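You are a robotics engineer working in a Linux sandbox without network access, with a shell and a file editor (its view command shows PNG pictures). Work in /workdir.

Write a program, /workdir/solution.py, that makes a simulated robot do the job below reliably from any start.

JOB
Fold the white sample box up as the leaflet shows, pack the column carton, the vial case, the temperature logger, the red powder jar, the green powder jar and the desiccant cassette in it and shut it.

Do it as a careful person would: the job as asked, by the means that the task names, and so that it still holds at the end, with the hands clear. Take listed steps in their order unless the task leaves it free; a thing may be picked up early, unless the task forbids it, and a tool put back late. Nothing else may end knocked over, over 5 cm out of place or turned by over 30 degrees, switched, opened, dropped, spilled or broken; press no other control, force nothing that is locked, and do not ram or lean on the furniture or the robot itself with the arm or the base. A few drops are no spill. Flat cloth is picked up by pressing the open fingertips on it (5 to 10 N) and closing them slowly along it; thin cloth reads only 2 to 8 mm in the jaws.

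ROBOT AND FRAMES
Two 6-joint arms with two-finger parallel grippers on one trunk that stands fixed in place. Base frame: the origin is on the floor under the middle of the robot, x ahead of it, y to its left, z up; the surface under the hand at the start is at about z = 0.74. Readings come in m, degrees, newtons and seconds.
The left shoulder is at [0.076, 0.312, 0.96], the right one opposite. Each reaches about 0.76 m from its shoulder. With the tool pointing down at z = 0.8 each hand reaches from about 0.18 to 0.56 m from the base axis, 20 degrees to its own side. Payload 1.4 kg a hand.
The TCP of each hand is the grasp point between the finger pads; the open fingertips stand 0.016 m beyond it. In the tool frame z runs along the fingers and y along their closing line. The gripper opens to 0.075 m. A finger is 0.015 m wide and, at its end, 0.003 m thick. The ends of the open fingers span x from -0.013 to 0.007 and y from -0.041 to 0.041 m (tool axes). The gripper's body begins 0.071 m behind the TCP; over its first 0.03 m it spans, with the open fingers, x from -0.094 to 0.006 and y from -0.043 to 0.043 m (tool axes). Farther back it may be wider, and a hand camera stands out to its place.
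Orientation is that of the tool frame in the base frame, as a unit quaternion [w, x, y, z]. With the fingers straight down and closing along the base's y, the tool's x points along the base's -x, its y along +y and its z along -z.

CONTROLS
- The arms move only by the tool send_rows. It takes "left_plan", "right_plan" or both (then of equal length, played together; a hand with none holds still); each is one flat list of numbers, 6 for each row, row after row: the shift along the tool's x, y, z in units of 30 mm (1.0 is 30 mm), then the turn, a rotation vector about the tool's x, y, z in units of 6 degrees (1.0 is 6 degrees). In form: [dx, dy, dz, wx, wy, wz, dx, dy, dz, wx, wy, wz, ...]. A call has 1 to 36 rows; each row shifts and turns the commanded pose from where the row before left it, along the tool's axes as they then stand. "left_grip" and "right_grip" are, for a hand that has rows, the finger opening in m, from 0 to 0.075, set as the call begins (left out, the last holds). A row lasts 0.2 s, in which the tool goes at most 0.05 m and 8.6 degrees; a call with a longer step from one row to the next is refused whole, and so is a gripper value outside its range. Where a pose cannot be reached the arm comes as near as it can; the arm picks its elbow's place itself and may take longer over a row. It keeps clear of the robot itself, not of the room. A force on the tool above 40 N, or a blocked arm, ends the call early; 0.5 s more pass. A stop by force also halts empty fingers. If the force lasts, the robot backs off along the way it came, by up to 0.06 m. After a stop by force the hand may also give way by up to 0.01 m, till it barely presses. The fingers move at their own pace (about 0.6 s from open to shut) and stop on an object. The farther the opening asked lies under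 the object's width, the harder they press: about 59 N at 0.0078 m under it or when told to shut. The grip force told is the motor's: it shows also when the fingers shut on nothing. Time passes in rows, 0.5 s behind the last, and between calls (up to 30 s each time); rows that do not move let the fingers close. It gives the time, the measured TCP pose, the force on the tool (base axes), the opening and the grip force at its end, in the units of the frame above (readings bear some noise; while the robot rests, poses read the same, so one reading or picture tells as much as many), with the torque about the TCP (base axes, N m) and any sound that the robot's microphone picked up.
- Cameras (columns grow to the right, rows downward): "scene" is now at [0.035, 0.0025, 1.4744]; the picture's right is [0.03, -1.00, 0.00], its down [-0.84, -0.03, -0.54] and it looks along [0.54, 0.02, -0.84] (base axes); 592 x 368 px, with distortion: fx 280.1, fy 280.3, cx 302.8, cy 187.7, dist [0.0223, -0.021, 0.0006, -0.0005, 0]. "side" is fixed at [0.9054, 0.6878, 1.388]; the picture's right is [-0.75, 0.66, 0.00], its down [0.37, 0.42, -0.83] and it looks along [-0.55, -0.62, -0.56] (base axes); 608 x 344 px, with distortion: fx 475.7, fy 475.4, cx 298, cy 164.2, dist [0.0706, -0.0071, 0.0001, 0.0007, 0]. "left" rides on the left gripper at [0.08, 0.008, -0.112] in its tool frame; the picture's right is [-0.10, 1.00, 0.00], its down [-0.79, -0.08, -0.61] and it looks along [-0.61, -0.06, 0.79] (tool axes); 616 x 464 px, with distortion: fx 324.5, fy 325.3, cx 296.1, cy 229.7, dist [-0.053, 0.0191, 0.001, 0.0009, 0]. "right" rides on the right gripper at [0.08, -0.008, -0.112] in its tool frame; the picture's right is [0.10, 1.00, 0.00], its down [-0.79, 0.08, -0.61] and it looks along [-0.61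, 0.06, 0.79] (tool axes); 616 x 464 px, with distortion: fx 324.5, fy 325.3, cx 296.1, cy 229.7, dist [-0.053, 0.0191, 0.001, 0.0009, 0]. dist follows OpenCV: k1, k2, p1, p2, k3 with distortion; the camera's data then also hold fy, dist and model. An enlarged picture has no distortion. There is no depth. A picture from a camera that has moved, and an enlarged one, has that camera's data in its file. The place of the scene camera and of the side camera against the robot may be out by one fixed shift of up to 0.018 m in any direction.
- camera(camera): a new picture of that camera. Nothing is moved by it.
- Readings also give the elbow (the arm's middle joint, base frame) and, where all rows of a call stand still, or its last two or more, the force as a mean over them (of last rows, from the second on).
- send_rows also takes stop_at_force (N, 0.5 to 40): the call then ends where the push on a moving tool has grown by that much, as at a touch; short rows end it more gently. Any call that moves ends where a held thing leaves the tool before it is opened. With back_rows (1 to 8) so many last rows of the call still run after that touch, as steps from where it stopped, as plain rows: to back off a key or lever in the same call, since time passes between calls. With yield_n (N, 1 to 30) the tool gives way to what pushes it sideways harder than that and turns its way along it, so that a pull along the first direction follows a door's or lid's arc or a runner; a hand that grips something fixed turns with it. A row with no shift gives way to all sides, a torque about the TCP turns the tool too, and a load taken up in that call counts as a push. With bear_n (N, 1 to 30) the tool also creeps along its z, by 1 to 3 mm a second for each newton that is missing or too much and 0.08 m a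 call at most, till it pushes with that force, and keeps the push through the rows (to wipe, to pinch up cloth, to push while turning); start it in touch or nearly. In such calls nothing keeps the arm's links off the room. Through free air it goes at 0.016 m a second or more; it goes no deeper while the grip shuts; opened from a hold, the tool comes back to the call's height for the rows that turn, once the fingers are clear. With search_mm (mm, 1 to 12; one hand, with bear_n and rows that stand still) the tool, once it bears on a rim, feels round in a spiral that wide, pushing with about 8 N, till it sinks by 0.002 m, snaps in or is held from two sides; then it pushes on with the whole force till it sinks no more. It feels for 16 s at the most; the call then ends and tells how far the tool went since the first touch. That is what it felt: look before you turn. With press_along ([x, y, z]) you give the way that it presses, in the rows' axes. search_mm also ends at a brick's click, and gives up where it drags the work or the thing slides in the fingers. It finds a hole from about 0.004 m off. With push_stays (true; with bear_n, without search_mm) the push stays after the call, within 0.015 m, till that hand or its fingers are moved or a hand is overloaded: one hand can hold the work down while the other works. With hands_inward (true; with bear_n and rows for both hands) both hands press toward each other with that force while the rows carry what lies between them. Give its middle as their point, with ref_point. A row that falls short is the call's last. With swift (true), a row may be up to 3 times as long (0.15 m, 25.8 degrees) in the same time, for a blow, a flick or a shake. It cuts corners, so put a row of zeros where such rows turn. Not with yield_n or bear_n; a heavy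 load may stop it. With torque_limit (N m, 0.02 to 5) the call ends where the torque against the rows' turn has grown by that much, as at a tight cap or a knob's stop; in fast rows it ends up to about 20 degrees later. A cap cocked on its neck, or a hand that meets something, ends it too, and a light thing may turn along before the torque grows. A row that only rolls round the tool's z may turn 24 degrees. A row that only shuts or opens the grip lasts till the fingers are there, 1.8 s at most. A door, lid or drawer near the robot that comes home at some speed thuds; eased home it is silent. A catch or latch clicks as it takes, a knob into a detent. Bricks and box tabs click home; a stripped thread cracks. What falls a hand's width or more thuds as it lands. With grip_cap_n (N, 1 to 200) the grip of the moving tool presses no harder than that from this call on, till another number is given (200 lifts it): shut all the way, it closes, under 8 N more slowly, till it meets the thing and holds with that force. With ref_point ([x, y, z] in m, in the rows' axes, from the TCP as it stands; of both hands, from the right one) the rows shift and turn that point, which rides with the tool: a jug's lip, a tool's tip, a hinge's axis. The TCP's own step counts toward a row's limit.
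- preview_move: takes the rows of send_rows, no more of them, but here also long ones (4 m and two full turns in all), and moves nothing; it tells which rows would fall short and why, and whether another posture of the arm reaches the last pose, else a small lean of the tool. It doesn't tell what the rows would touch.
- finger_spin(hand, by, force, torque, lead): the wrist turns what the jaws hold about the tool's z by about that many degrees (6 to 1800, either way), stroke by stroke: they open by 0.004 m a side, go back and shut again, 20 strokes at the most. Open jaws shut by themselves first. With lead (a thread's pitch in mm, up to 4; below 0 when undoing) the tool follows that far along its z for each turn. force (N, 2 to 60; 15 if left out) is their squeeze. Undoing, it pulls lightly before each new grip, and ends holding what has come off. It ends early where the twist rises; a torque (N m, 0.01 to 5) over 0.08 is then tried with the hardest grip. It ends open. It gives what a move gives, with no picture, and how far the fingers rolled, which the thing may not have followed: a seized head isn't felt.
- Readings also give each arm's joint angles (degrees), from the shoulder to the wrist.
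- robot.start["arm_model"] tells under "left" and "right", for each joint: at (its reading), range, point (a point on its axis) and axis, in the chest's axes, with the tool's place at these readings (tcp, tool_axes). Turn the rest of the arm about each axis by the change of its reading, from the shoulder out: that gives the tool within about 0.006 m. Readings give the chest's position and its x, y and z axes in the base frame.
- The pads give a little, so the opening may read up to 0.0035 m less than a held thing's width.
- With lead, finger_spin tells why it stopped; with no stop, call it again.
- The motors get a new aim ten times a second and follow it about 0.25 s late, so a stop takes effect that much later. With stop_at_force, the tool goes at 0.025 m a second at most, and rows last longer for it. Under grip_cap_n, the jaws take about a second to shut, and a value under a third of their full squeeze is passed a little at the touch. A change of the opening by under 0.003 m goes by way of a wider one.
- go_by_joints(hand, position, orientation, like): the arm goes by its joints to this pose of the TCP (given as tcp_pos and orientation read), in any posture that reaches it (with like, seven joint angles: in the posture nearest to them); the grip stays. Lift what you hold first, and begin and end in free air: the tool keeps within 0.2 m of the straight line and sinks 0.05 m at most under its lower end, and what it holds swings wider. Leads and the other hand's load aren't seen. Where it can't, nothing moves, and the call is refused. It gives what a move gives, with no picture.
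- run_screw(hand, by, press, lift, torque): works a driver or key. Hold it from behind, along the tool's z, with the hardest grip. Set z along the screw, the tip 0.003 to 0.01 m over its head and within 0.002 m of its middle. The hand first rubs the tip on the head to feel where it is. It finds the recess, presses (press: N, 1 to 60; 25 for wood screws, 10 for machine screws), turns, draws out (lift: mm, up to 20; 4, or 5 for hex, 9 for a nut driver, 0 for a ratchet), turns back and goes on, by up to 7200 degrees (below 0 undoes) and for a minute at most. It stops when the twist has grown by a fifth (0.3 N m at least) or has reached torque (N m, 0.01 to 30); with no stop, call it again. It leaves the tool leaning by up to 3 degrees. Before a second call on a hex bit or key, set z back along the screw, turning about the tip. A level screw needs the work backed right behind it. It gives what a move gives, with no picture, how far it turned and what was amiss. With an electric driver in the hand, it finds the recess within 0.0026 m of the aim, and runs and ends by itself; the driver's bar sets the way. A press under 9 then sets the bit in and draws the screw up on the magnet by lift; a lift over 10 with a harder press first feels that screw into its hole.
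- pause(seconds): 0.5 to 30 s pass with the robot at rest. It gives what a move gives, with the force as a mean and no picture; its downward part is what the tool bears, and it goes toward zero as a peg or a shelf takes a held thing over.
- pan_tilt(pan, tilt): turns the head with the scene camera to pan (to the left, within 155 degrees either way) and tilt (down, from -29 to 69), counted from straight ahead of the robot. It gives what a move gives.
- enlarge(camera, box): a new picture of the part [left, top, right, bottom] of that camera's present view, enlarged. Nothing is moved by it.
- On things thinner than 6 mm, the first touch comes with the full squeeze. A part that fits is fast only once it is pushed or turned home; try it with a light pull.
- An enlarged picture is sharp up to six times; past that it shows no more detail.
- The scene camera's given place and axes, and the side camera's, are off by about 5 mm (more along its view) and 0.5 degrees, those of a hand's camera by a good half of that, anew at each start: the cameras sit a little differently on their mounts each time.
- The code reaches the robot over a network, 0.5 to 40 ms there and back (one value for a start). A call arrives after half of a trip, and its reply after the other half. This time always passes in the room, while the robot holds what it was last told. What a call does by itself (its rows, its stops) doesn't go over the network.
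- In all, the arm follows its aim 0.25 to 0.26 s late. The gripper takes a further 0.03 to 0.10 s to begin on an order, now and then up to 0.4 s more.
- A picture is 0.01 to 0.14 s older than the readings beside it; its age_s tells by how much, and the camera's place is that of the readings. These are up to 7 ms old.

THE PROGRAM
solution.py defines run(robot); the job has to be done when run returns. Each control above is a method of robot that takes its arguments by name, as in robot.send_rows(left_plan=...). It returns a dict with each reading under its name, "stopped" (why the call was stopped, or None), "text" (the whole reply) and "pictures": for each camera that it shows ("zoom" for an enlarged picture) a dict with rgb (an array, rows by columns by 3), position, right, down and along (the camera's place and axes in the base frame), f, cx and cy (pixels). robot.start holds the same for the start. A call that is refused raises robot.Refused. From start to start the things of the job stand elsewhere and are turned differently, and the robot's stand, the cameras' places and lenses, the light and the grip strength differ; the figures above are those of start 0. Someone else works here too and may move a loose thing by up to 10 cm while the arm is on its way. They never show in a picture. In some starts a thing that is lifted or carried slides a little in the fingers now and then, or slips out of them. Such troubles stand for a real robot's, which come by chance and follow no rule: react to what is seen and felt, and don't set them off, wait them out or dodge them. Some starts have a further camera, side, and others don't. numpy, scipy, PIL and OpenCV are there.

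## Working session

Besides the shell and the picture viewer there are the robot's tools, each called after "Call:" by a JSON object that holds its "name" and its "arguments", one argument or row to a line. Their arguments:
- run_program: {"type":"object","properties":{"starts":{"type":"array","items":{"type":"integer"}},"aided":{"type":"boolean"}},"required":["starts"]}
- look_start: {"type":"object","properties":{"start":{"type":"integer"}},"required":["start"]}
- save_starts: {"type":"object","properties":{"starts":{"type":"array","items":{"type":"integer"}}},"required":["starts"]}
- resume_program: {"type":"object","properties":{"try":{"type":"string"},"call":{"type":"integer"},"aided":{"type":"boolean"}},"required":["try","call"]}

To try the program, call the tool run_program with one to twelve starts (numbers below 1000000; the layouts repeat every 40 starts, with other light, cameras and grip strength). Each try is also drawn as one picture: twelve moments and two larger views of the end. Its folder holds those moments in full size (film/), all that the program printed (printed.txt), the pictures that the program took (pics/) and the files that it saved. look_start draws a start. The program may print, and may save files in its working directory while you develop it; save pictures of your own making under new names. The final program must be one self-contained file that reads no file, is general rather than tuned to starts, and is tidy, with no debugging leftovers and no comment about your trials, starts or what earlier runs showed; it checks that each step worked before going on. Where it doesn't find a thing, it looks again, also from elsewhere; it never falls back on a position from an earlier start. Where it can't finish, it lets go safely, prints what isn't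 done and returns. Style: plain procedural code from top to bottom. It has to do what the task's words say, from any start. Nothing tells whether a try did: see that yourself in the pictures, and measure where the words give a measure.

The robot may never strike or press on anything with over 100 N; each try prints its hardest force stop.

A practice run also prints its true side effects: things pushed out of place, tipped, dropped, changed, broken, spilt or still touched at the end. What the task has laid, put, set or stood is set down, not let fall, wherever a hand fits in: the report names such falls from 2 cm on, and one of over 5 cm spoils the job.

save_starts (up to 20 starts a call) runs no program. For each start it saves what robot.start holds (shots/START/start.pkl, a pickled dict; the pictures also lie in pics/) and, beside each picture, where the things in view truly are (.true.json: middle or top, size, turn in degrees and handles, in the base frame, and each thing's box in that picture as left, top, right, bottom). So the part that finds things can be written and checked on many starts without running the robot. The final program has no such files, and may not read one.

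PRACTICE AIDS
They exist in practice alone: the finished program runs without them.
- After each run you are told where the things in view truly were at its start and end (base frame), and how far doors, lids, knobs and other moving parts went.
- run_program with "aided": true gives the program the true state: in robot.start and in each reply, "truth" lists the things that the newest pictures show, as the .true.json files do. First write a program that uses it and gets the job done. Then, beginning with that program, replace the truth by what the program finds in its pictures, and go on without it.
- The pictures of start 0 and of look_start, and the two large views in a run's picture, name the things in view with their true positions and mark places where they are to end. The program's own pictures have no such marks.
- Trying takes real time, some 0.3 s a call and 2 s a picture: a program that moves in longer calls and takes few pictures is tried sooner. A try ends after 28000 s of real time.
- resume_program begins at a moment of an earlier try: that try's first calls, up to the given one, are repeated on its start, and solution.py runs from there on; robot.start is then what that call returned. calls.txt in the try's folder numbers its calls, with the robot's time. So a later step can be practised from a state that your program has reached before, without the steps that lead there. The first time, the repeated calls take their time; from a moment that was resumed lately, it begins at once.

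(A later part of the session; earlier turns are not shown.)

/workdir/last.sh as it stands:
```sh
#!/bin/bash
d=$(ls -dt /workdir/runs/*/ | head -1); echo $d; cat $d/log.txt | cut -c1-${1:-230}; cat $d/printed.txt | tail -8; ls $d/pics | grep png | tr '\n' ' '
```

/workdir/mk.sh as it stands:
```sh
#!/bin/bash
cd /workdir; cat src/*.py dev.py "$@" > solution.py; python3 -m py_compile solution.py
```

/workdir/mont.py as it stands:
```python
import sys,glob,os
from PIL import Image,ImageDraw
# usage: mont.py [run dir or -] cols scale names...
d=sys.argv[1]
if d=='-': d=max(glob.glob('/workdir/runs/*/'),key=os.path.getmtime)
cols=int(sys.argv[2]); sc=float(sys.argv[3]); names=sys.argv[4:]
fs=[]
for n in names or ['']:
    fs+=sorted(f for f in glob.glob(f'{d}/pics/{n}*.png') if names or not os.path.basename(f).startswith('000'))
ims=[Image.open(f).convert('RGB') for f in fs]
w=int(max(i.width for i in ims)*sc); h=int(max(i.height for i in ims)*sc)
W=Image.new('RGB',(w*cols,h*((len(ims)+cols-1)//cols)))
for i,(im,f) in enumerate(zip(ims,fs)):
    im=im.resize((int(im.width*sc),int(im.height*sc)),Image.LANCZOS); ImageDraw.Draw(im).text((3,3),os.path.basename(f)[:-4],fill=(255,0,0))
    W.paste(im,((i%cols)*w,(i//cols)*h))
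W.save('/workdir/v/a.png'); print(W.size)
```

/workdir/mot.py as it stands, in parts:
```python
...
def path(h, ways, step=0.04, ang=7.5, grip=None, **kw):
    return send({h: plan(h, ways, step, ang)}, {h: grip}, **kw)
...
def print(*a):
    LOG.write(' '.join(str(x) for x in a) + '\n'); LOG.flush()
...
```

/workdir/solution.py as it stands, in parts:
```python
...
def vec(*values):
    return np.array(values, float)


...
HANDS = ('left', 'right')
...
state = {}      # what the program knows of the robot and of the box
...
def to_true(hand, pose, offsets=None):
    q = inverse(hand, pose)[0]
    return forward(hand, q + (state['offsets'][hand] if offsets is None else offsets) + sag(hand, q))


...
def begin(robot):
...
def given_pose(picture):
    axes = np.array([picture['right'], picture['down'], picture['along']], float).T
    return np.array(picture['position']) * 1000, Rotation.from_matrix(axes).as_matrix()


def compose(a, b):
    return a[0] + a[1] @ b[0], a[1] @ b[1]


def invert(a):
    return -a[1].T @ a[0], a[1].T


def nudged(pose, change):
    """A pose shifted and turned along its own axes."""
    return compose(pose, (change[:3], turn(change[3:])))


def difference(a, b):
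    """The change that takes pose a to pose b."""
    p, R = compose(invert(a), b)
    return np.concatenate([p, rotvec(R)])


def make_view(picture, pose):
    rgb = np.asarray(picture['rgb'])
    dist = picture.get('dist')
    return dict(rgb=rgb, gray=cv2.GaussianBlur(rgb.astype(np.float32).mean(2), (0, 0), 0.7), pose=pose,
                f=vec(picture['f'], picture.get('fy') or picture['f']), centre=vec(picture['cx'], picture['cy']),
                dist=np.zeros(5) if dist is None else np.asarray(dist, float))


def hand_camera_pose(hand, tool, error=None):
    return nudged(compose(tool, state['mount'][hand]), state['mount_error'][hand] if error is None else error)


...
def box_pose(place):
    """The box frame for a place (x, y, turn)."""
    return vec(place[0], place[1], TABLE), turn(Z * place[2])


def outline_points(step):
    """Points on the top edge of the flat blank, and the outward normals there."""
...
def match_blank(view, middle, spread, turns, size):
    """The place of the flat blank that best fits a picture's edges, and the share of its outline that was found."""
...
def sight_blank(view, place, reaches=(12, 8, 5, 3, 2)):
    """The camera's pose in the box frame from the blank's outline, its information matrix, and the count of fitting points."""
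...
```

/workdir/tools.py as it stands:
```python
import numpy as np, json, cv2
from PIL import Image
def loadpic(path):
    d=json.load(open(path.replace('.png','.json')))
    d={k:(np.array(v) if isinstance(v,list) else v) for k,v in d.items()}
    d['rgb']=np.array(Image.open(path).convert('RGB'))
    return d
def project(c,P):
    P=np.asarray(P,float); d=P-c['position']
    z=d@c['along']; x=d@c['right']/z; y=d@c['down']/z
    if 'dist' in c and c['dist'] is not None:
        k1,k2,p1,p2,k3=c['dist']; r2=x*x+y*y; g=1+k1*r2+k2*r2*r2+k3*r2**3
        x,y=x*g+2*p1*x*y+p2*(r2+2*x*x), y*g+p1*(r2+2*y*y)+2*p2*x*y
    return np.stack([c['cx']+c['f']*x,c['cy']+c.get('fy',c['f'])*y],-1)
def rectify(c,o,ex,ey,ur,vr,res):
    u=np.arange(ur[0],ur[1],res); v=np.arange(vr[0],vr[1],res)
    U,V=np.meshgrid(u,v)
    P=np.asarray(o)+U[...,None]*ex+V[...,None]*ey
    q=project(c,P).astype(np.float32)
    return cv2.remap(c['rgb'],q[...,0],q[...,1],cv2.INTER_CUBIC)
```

Call:
{"name": "run_program", "arguments": {
  "starts": [17],
  "aided": true
}}

```text
start 17: the program ran to its end; ended at 61 s after 34 calls; force stops 0; side effects: none; picture: runs/007_start17/film.png
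truly, at the start (base frame, m): white sample box middle [0.433, -0.177, 0.741], turned 175.0 degrees; column carton middle [0.537, 0.143, 0.754], turned -93.0 degrees; white sample box inside top [0.433, -0.178, 0.743], turned 175.0 degrees; vial case middle [0.471, 0.191, 0.754], turned -102.0 degrees; temperature logger middle [0.462, 0.098, 0.752], turned -16.0 degrees; red powder jar middle [0.4, 0.206, 0.754], turned -96.0 degrees; green powder jar middle [0.39, 0.107, 0.754], turned -96.0 degrees; desiccant cassette middle [0.338, 0.162, 0.753], turned -101.0 degrees; steel sample tray middle [0.437, 0.152, 0.746], turned -96.0 degrees; white sample box right front ear middle [0.317, -0.054, 0.741], turned to -0.0 degrees (shut 90.0, open 0.0); white sample box right side middle [0.307, -0.166, 0.741], turned to 0.0 degrees (shut 90.0, open 0.0); white sample box inner wall middle [0.446, -0.012, 0.741], turned to -0.0 degrees (shut 90.0, open 0.0); white sample box wall top middle [0.444, -0.039, 0.741], turned to -0.0 degrees (shut 90.0, open 0.0); white sample box front wall middle [0.442, -0.066, 0.741], turned to -0.0 degrees (shut 90.0, open 0.0); white sample box right back ear middle [0.299, -0.276, 0.741], turned to 0.0 degrees (shut 90.0, open 0.0); white sample box back wall middle [0.424, -0.287, 0.741], turned to -0.0 degrees (shut 90.0, open 0.0)
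truly, at the end (base frame, m): white sample box middle [0.433, -0.177, 0.741], turned 175.0 degrees; column carton middle [0.537, 0.143, 0.754], turned -93.0 degrees; white sample box inside top [0.433, -0.178, 0.743], turned 175.0 degrees; vial case middle [0.471, 0.191, 0.754], turned -102.0 degrees; temperature logger middle [0.462, 0.098, 0.752], turned -16.0 degrees; red powder jar middle [0.4, 0.206, 0.754], turned -96.0 degrees; green powder jar middle [0.39, 0.107, 0.754], turned -96.0 degrees; desiccant cassette middle [0.338, 0.162, 0.753], turned -101.0 degrees; white sample box right lid wing middle [0.3, -0.386, 0.741], turned to 0.0 degrees (shut 90.0, open 0.0); white sample box lid flap middle [0.407, -0.493, 0.741], turned to 0.0 degrees (shut 90.0, open 0.0); white sample box right back ear middle [0.299, -0.276, 0.741], turned to 0.0 degrees (shut 90.0, open 0.0); white sample box lid middle [0.415, -0.392, 0.741], turned to 0.0 degrees (shut 90.0, open 0.0); folded teal scrub top middle [0.468, 0.636, 0.769], turned -89.0 degrees; folded teal scrub top middle [0.485, 0.641, 0.749], turned -91.0 degrees; white sample box back wall middle [0.424, -0.287, 0.741], turned to -0.0 degrees (shut 90.0, open 0.0)
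truly, parts that move: white sample box right front ear turns from 90 (shut) to 0 (open) degrees: -0 at the start, -0 to -0 on the way, -0 at the end; white sample box right side turns from 90 (shut) to 0 (open) degrees: 0 at the start, 0 to 0 on the way, 0 at the end; white sample box inner wall turns from 90 (shut) to 0 (open) degrees: -0 at the start, -0 to -0 on the way, -0 at the end; white sample box wall top turns from 90 (shut) to 0 (open) degrees: -0 at the start, -0 to -0 on the way, -0 at the end; white sample box front wall turns from 90 (shut) to 0 (open) degrees: -0 at the start, -0 to -0 on the way, -0 at the end; white sample box right back ear turns from 90 (shut) to 0 (open) degrees: 0 at the start, 0 to 0 on the way, 0 at the end; white sample box back wall turns from 90 (shut) to 0 (open) degrees: -0 at the start, -0 to -0 on the way, -0 at the end; white sample box right lid wing turns from 90 (shut) to 0 (open) degrees: 0 at the start, 0 to 0 on the way, 0 at the end
```

```bash
cd /workdir; ./last.sh; python3 mont.py - 5 0.45; tail -3 $(ls -dt runs/*/|head -1)/calls.txt
```

```text
/workdir/runs/007_start17/
coarse [ 455. -165.   -6.] [ 433. -177.   -5.] 0.3415838229999999
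12 1.679832896
fine [ 421.  -181.3   -6. ] [ 433. -177.   -5.] [ 3.7  2.5  4.4  2.   2.2 24.   1.8  2.4 63.8  1.9  2.9  1.4] 2.161858898
left [2.36, -0.45, -0.24, -0.12, 3.17, -5.8] [-1.3  0.8 -0.9  0.2 -0.5 -0. ]
right [-0.0, -0.67, 0.47, 3.54, 1.96, 0.72] [ 1.8 -0.8 -3.3  0.2 -0.2 -0.1]
scene 0.75051457 359 [11.2 17.5 -7.6 -0.2  0.8  1.3]
CHECKPOINT cal call 34 t 60.8  box [ 433. -177.   -5.]
000_left.png 000_right.png 000_scene.png 000_side.png 003_scene.png 006_right.png 008_right.png 011_right.png 013_right.png 016_right.png 018_right.png 021_right.png 025_left.png 027_left.png 030_left.png 032_left.png 035_left.png 038_left.png 041_zoom.png 042_scene.png (1385, 832)
32 59.7 s enlarge
33 59.8 s camera
34 60.8 s pause
```

View /workdir/v/a.png

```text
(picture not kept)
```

```bash
cd /workdir
cat > off.py <<'EOF'
import glob,pickle,os,json
for _f in sorted(glob.glob('/workdir/src/*.py')): exec(compile(open(_f).read(),_f,'exec'))
from tools import loadpic
from PIL import Image
np.set_printoptions(suppress=True,linewidth=200,precision=1)
class _R: pass
def begin_off(start):
    r=_R(); r.start=pickle.load(open(f'/workdir/shots/{start}/start.pkl','rb')); begin(r)
def load_ck(run,name):
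    s,_=pickle.load(open(f'/workdir/runs/{run}/ck_{name}.pkl','rb')); state.update(s)
def view_off(path):
    pic=loadpic(path); kind=os.path.basename(path)[4:-4]
    if kind in HANDS:
        read=compose(given_pose(pic),invert(state['mount'][kind]))
        v=make_view(pic,hand_camera_pose(kind,to_true(kind,read))); v.update(hand=kind,read=read)
    else:
        v=make_view(pic,nudged(given_pose(pic),state['scene_error'])); v['given']=given_pose(pic)
    return v
def dots(im,px,col,r=1):
    for q in np.clip(px,-999,9999): cv2.circle(im,(int(round(q[0])),int(round(q[1]))),r,col,-1)
def grid(ims,cols,path='/workdir/v/a.png',sc=1):
    h=max(i.shape[0] for i in ims); w=max(i.shape[1] for i in ims)
    W=np.zeros((h*((len(ims)+cols-1)//cols),w*cols,3),np.uint8)
    for k,i in enumerate(ims): W[(k//cols)*h:(k//cols)*h+i.shape[0],(k%cols)*w:(k%cols)*w+i.shape[1]]=i
    if sc!=1: W=cv2.resize(W,None,fx=sc,fy=sc,interpolation=cv2.INTER_AREA)
    Image.fromarray(W).save(path)
EOF
cat > a7.py <<'EOF'
from off import *
begin_off(17)
place=vec(455,-165,-6); S=[]; ims=[]
for f in sorted(glob.glob('runs/007_start17/pics/0*_[lr]*.png')):
    if '/000' in f: continue
    v=view_off(f)
    rough,share=match_blank(v,place,(36,36),place[2]+np.arange(-8,9,2),3)
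    seen,info,count=sight_blank(v,rough)
    tp=compose(box_pose(vec(433,-177,-5)),seen)
    print(f[-13:],rough,'%.2f'%share,count,difference(v['pose'],tp), 'camz %.0f'%(v['pose'][0][2]-740))
    S.append((v['hand'],v['read'],seen,info))
    im=v['rgb'].copy(); dots(im,project(v,outline_points(4)[0],seen),(255,0,0),2); ims.append(im)
grid(ims,5,sc=0.5)
EOF
python3 a7.py
```

```text
006_right.png [ 443. -147.   -6.] 0.33 151 [ -6.9   2.2 -12.4   3.5   2.    1. ] camz 269
008_right.png [ 464. -129.   -6.] 0.24 161 [-2.8  2.  -7.4  3.8  0.6  1.2] camz 188
011_right.png [ 449. -165.   -6.] 0.25 122 [ 6.2  9.2 -6.6  3.4 -2.   0.2] camz 240
013_right.png [ 458. -150.   -8.] 0.29 173 [ 0.4  2.  -1.5 -0.2 -1.6 -3.5] camz 206
016_right.png [ 467. -162.   -8.] 0.24 152 [-1.7  1.6 -3.4  3.1 -1.3 -1.6] camz 175
018_right.png [ 446. -150.   -6.] 0.35 134 [12.1  9.3 -3.5  4.3 -2.5 -2.4] camz 291
021_right.png [ 461. -177.   -8.] 0.39 187 [ 6.6 -2.8 -3.4  0.3 -3.  -2.4] camz 262
/025_left.png [ 419. -183.    2.] 0.28 227 [12.6 11.1  2.9  2.  -3.1  7.2] camz 196
/027_left.png [ 446. -198.   -2.] 0.19 66 [-26.7   4.7 -20.2  -0.2  -0.9   1.8] camz 111
/030_left.png [ 485. -162.    2.] 0.20 78 [-28.  -38.7  -9.6  -3.   -3.    2.9] camz 193
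/032_left.png [ 434. -183.    2.] 0.31 256 [ 5.2  2.7  5.4  0.9 -2.7  7.7] camz 185
/035_left.png [ 428. -186.    2.] 0.24 166 [ 4.5 -3.5  3.5 -1.9 -3.5  6.7] camz 192
/038_left.png [ 431. -180.    0.] 0.40 239 [18.8 12.4 -2.2  2.8 -4.   6.2] camz 254
```

View /workdir/v/a.png

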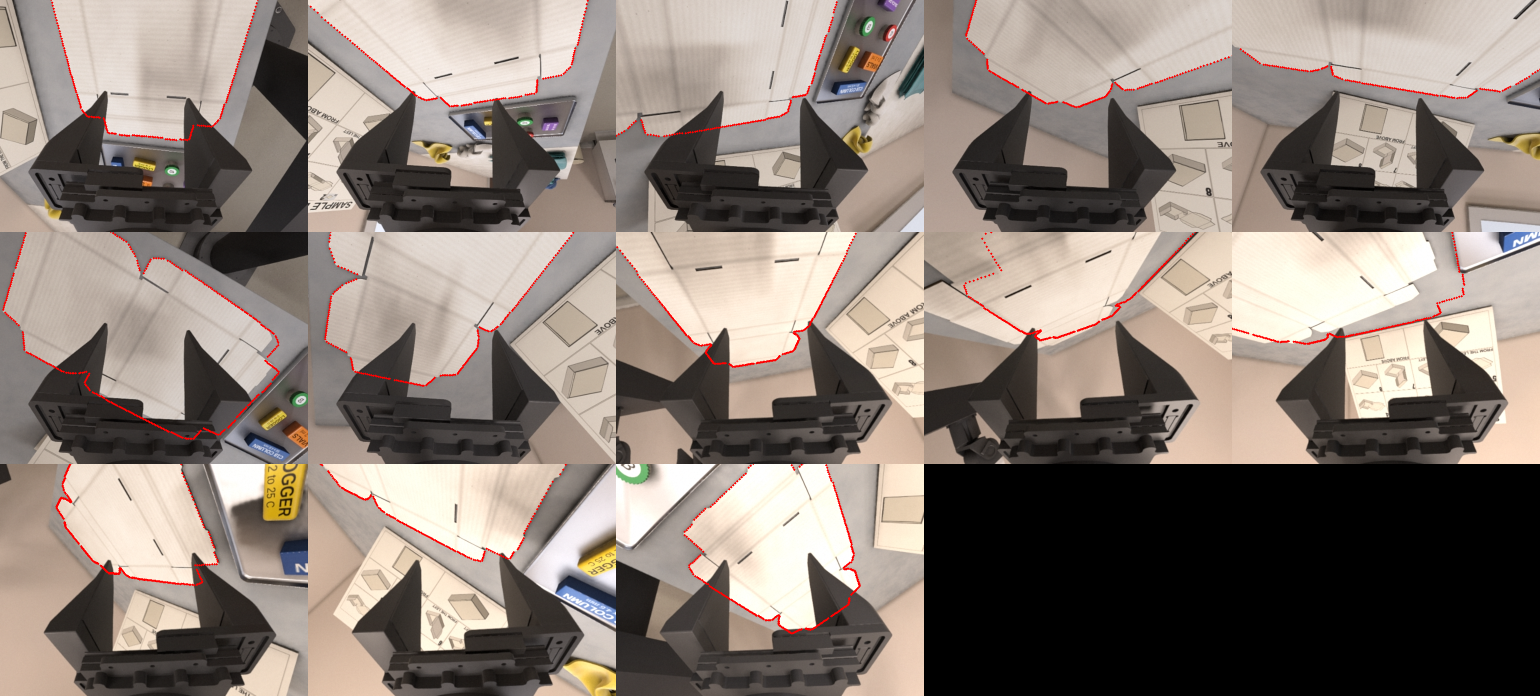

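```bash
cd /workdir; ls; cat src/a_core.py src/b_move.py
```

```text
__pycache__
a2.py
a3.py
a4.py
a5.py
a6.py
a7.py
dev.py
e1.py
e2.py
e3.py
e4.py
e5.py
exp_base.py
flatfit.py
kin.py
last.sh
mk.sh
mont.py
mot.py
off.py
pics
runs
shots
solution.py
src
start0
tools.py
v
import cv2
import numpy as np
from scipy.ndimage import map_coordinates
from scipy.optimize import least_squares
from scipy.spatial.transform import Rotation

# ---------------------------------------------------------------- geometry
# Lengths are in mm and angles in degrees. A pose is a pair (position, rotation matrix).

X, Y, Z = np.eye(3)
DOWN = np.diag([-1.0, 1.0, -1.0])
TABLE = 740.0


def vec(*values):
    return np.array(values, float)


def norm(v):
    return float(np.linalg.norm(v))


def unit(v):
    return np.asarray(v, float) / np.linalg.norm(v)


def sin(deg):
    return np.sin(np.radians(deg))


def cos(deg):
    return np.cos(np.radians(deg))


def atan2(y, x):
    return np.degrees(np.arctan2(y, x))


def turn(rotvec):
    """Rotation matrix of a rotation vector in degrees."""
    return cv2.Rodrigues(np.radians(np.asarray(rotvec, float)))[0]


def rotvec(R):
    return np.degrees(Rotation.from_matrix(R).as_rotvec())


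def blend(a, b, t):
    return a[0] + (b[0] - a[0]) * t, a[1] @ turn(rotvec(a[1].T @ b[1]) * t)


# ---------------------------------------------------------------- arm model

HANDS = ('left', 'right')
MIRROR = {'left': -1, 'right': 1}
ARM_BASE = {'left': vec(60, 300, 960.1), 'right': vec(60, -300, 960.1)}
UPPER_ARM, FOREARM, FOREARM_BEND, WRIST = 264.0, 252.7, 13.75, 74.0
WRIST_TO_TCP = vec(44.5, 0, 166.4)
JOINT_RANGE = np.array([[-148, 173], [-88, 118], [2, 175], [-88, 88], [2, 178], [-118, 118]], float)
JOINT_GIVE = vec(0, 0.04, -0.04, 0.65, 0.35, 0)       # degrees per N m, not seen by the encoders
JOINT_LAG = vec(0.15, 0.6, 0.45, 0.2, 0.35, 0.28)     # degrees that friction keeps a joint short of its aim


def chain(hand, q):
    """The tool's pose, and a point and the axis of each joint."""
    s = MIRROR[hand]
    R1 = turn(Z * s * q[0])
    shoulder = ARM_BASE[hand] + R1 @ X * 20
    elbow = shoulder + R1 @ vec(sin(q[1]), 0, cos(q[1])) * UPPER_ARM
    slope = q[1] + q[2] - FOREARM_BEND
    knuckle = elbow + R1 @ vec(sin(slope), 0, cos(slope)) * FOREARM
    R4 = R1 @ turn(Y * (q[1] + q[2] + q[3]))
    wrist = knuckle + R4 @ Z * WRIST
    R5 = R4 @ turn(X * s * (q[4] - 90))
    R = R5 @ turn(Z * s * q[5])
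    points = np.array([ARM_BASE[hand], shoulder, elbow, knuckle, wrist, wrist])
    axes = np.array([s * Z, R1 @ Y, R1 @ Y, R1 @ Y, s * R4 @ X, s * R5 @ Z])
    return (wrist + R @ WRIST_TO_TCP, R), points, axes


def forward(hand, q):
    return chain(hand, q)[0]


def inverse(hand, pose):
    """Joint angles for a pose, and the margin left to the joints' ends and to the full stretch."""
    p, R = pose
    s = MIRROR[hand]
    w = p - R @ WRIST_TO_TCP - ARM_BASE[hand]
    swing = atan2(w[1], w[0])
    M = turn(-Z * swing) @ R
    pitch = atan2(M[0, 2], M[2, 2]) % 360
    side = -np.degrees(np.arcsin(np.clip(M[1, 2], -1, 1)))
    N = (turn(Y * pitch) @ turn(X * side)).T @ M
    out = np.hypot(w[0], w[1]) - 20 - WRIST * sin(pitch)
    up = w[2] - WRIST * cos(pitch)
    span = np.hypot(out, up)
    bend = np.degrees(np.arccos(np.clip((span ** 2 - UPPER_ARM ** 2 - FOREARM ** 2) / (2 * UPPER_ARM * FOREARM), -1, 1)))
    q2 = atan2(out, up) - atan2(FOREARM * sin(bend), UPPER_ARM + FOREARM * cos(bend))
    q3 = bend + FOREARM_BEND
    q = vec(s * swing, q2, q3, pitch - q2 - q3, 90 + s * side, s * atan2(N[1, 0], N[0, 0]))
    return q, min(np.min(q - JOINT_RANGE[:, 0]), np.min(JOINT_RANGE[:, 1] - q), UPPER_ARM + FOREARM - span)


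def sag(hand, q):
    """How far the arm's own weight bends each joint beyond its reading."""
    (p, R), points, axes = chain(hand, q)
    masses = vec(0, 1.25, 0.85, 0.46, 0.35, 0.75)
    middles = np.vstack([(points[:4] + points[1:5]) / 2, points[4], points[4] + R @ vec(5, 0, 80)])
    torque = [np.cross(masses[j:] @ (middles[j:] - points[j]), -0.00981 * Z) @ axes[j] for j in range(6)]
    return JOINT_GIVE * torque


# ---------------------------------------------------------------- moving

class Trouble(Exception):
    """A step can't be done."""


state = {}      # what the program knows of the robot and of the box


def reading(hand):
    reply = state['reply']
    w, x, y, z = reply[hand + '_orientation']
    return np.array(reply[hand + '_tcp_pos']) * 1000, Rotation.from_quat([x, y, z, w]).as_matrix()


def to_true(hand, pose, offsets=None):
    q = inverse(hand, pose)[0]
    return forward(hand, q + (state['offsets'][hand] if offsets is None else offsets) + sag(hand, q))


def to_read(hand, pose):
    q = inverse(hand, pose)[0]
    return forward(hand, q - state['offsets'][hand] - sag(hand, q))


def where(hand):
    """Where the tool truly is."""
    return to_true(hand, reading(hand))


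def aim(hand):
    """Where the tool has been told to be."""
    return to_true(hand, state['command'][hand])


def opening(hand):
    return state['reply'][hand + '_opening'] * 1000


def force(hand):
    return np.array(state['reply'][hand + '_ft_force'])


def reachable(hand, poses, margin=3):
    return all(inverse(hand, pose)[1] > margin for pose in poses)


def send(plans, grips=None, **options):
    """Play lists of poses (as the motors read them), one list for each hand. False if the move was cut short."""
    count = max(len(plan) for plan in plans.values())
    for first in range(0, count, 36):
        args = {hand + '_grip': float(np.clip(width, 0, 75)) / 1000 for hand, width in (grips or {}).items() if width is not None}
        for hand, plan in plans.items():
            rows = []
            for i in range(first, min(first + 36, count)):
                (p0, R0), (p1, R1) = state['command'][hand], plan[min(i, len(plan) - 1)]
                rows += list(R0.T @ (p1 - p0) / 30) + list(rotvec(R0.T @ R1) / 6)
                state['command'][hand] = p1, R1
            args[hand + '_plan'] = [float(value) for value in rows]
        reply = state['reply'] = state['robot'].send_rows(**args, **options)
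        if reply['stopped'] or 'out of reach' in reply['text']:
            for hand in plans:
                state['command'][hand] = reading(hand)
                state['lost'][hand] = True
            return False
    return True


def plan(hand, poses, step=40, swivel=7.5):
    """Cut a way through true poses into rows of at most `step` mm and `swivel` degrees."""
    rows, last = [], aim(hand)
    for pose in poses:
        count = max(1, int(np.ceil(max(norm(pose[0] - last[0]) / step, norm(rotvec(last[1].T @ pose[1])) / swivel) - 1e-6)))
        rows += [to_read(hand, blend(last, pose, (i + 1) / count)) for i in range(count)]
        last = pose
    return rows


def move(hand, *poses, step=40, swivel=7.5, grip=None, rest=0, **options):
    rows = plan(hand, poses, step, swivel)
    return send({hand: rows + rows[-1:] * rest}, {hand: grip}, **options)


def shift(hand, by, **options):
    p, R = aim(hand)
    return move(hand, (p + by, R), **options)


def set_grip(hand, width, rows=3, **options):
    return send({hand: [state['command'][hand]] * rows}, {hand: width}, **options)


def regain(hand):
    """After a move that was cut short, give the arm an absolute aim again."""
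    if state['lost'][hand]:
        reply = state['reply']
        state['command'][hand] = reading(hand)
        try:
            state['reply'] = state['robot'].go_by_joints(hand=hand, position=reply[hand + '_tcp_pos'],
                                                         orientation=reply[hand + '_orientation'], like=reply[hand + '_joint angles'])
            state['lost'][hand] = False
        except state['robot'].Refused:
            pass


def by_joints(hand, pose):
    """Poses on the way to a pose, evenly spaced in the joints."""
    q0, q1 = inverse(hand, aim(hand))[0], inverse(hand, pose)[0]
    return [forward(hand, q0 + (q1 - q0) * t) for t in (0.25, 0.5, 0.75)] + [pose]


def swing(hand, pose, **options):
    regain(hand)
    return move(hand, *by_joints(hand, pose), **options)


def arrive(hand, *poses, step=40, swivel=7.5, grip=None, within=1.2, tries=3):
    """Move through free air and end exactly at the last pose, leading each joint by its friction."""
    rows = plan(hand, poses, step, swivel)
    goal = inverse(hand, rows[-1])[0]
    now = inverse(hand, reading(hand))[0]
    lead = np.zeros(6)
    for row in rows:
        q = inverse(hand, row)[0]
        lead = np.where(np.abs(q - now) > 0.15, np.sign(q - now) * JOINT_LAG, lead)
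        now = np.where(np.abs(q - now) > 0.15, q, now)
    if not send({hand: rows + [forward(hand, goal + lead)] * 2}, {hand: grip}):
        return False
    for _ in range(tries):
        p, R = where(hand)
        if norm(p - poses[-1][0]) < within and norm(rotvec(R.T @ poses[-1][1])) < within / 2:
            break
        miss = goal - inverse(hand, reading(hand))[0]
        lead = np.where(np.abs(miss) < 0.1, lead, np.where(miss * lead > 0, lead + miss * 0.8, np.sign(miss) * JOINT_LAG * 0.7))
        if not send({hand: [forward(hand, goal + lead)] * 2}):
            return False
    return True


def park_pose(hand):
    return vec(130, -540 * MIRROR[hand], 1000), turn(-Z * 60 * MIRROR[hand]) @ DOWN


def park(*hands):
    """Swing hands out of the scene camera's view."""
    for hand in hands:
        regain(hand)
    send({hand: plan(hand, by_joints(hand, park_pose(hand))) for hand in hands})


def begin(robot):
    start = robot.start
    state.update(robot=robot, reply=start, offsets={}, mount={}, mount_error={}, command={}, lost={})
    for hand in HANDS:
        state['command'][hand] = p, _ = reading(hand)
        state['lost'][hand] = False
        state['offsets'][hand] = np.zeros(6)
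        state['mount_error'][hand] = np.zeros(6)
        R = Rotation.from_matrix(np.array(start['arm_model'][hand]['tool_axes']).T).as_matrix()
        at, axes = given_pose(start['pictures'][hand])
        state['mount'][hand] = R.T @ (at - p), R.T @ axes
    state['scene_error'] = np.zeros(6)
```

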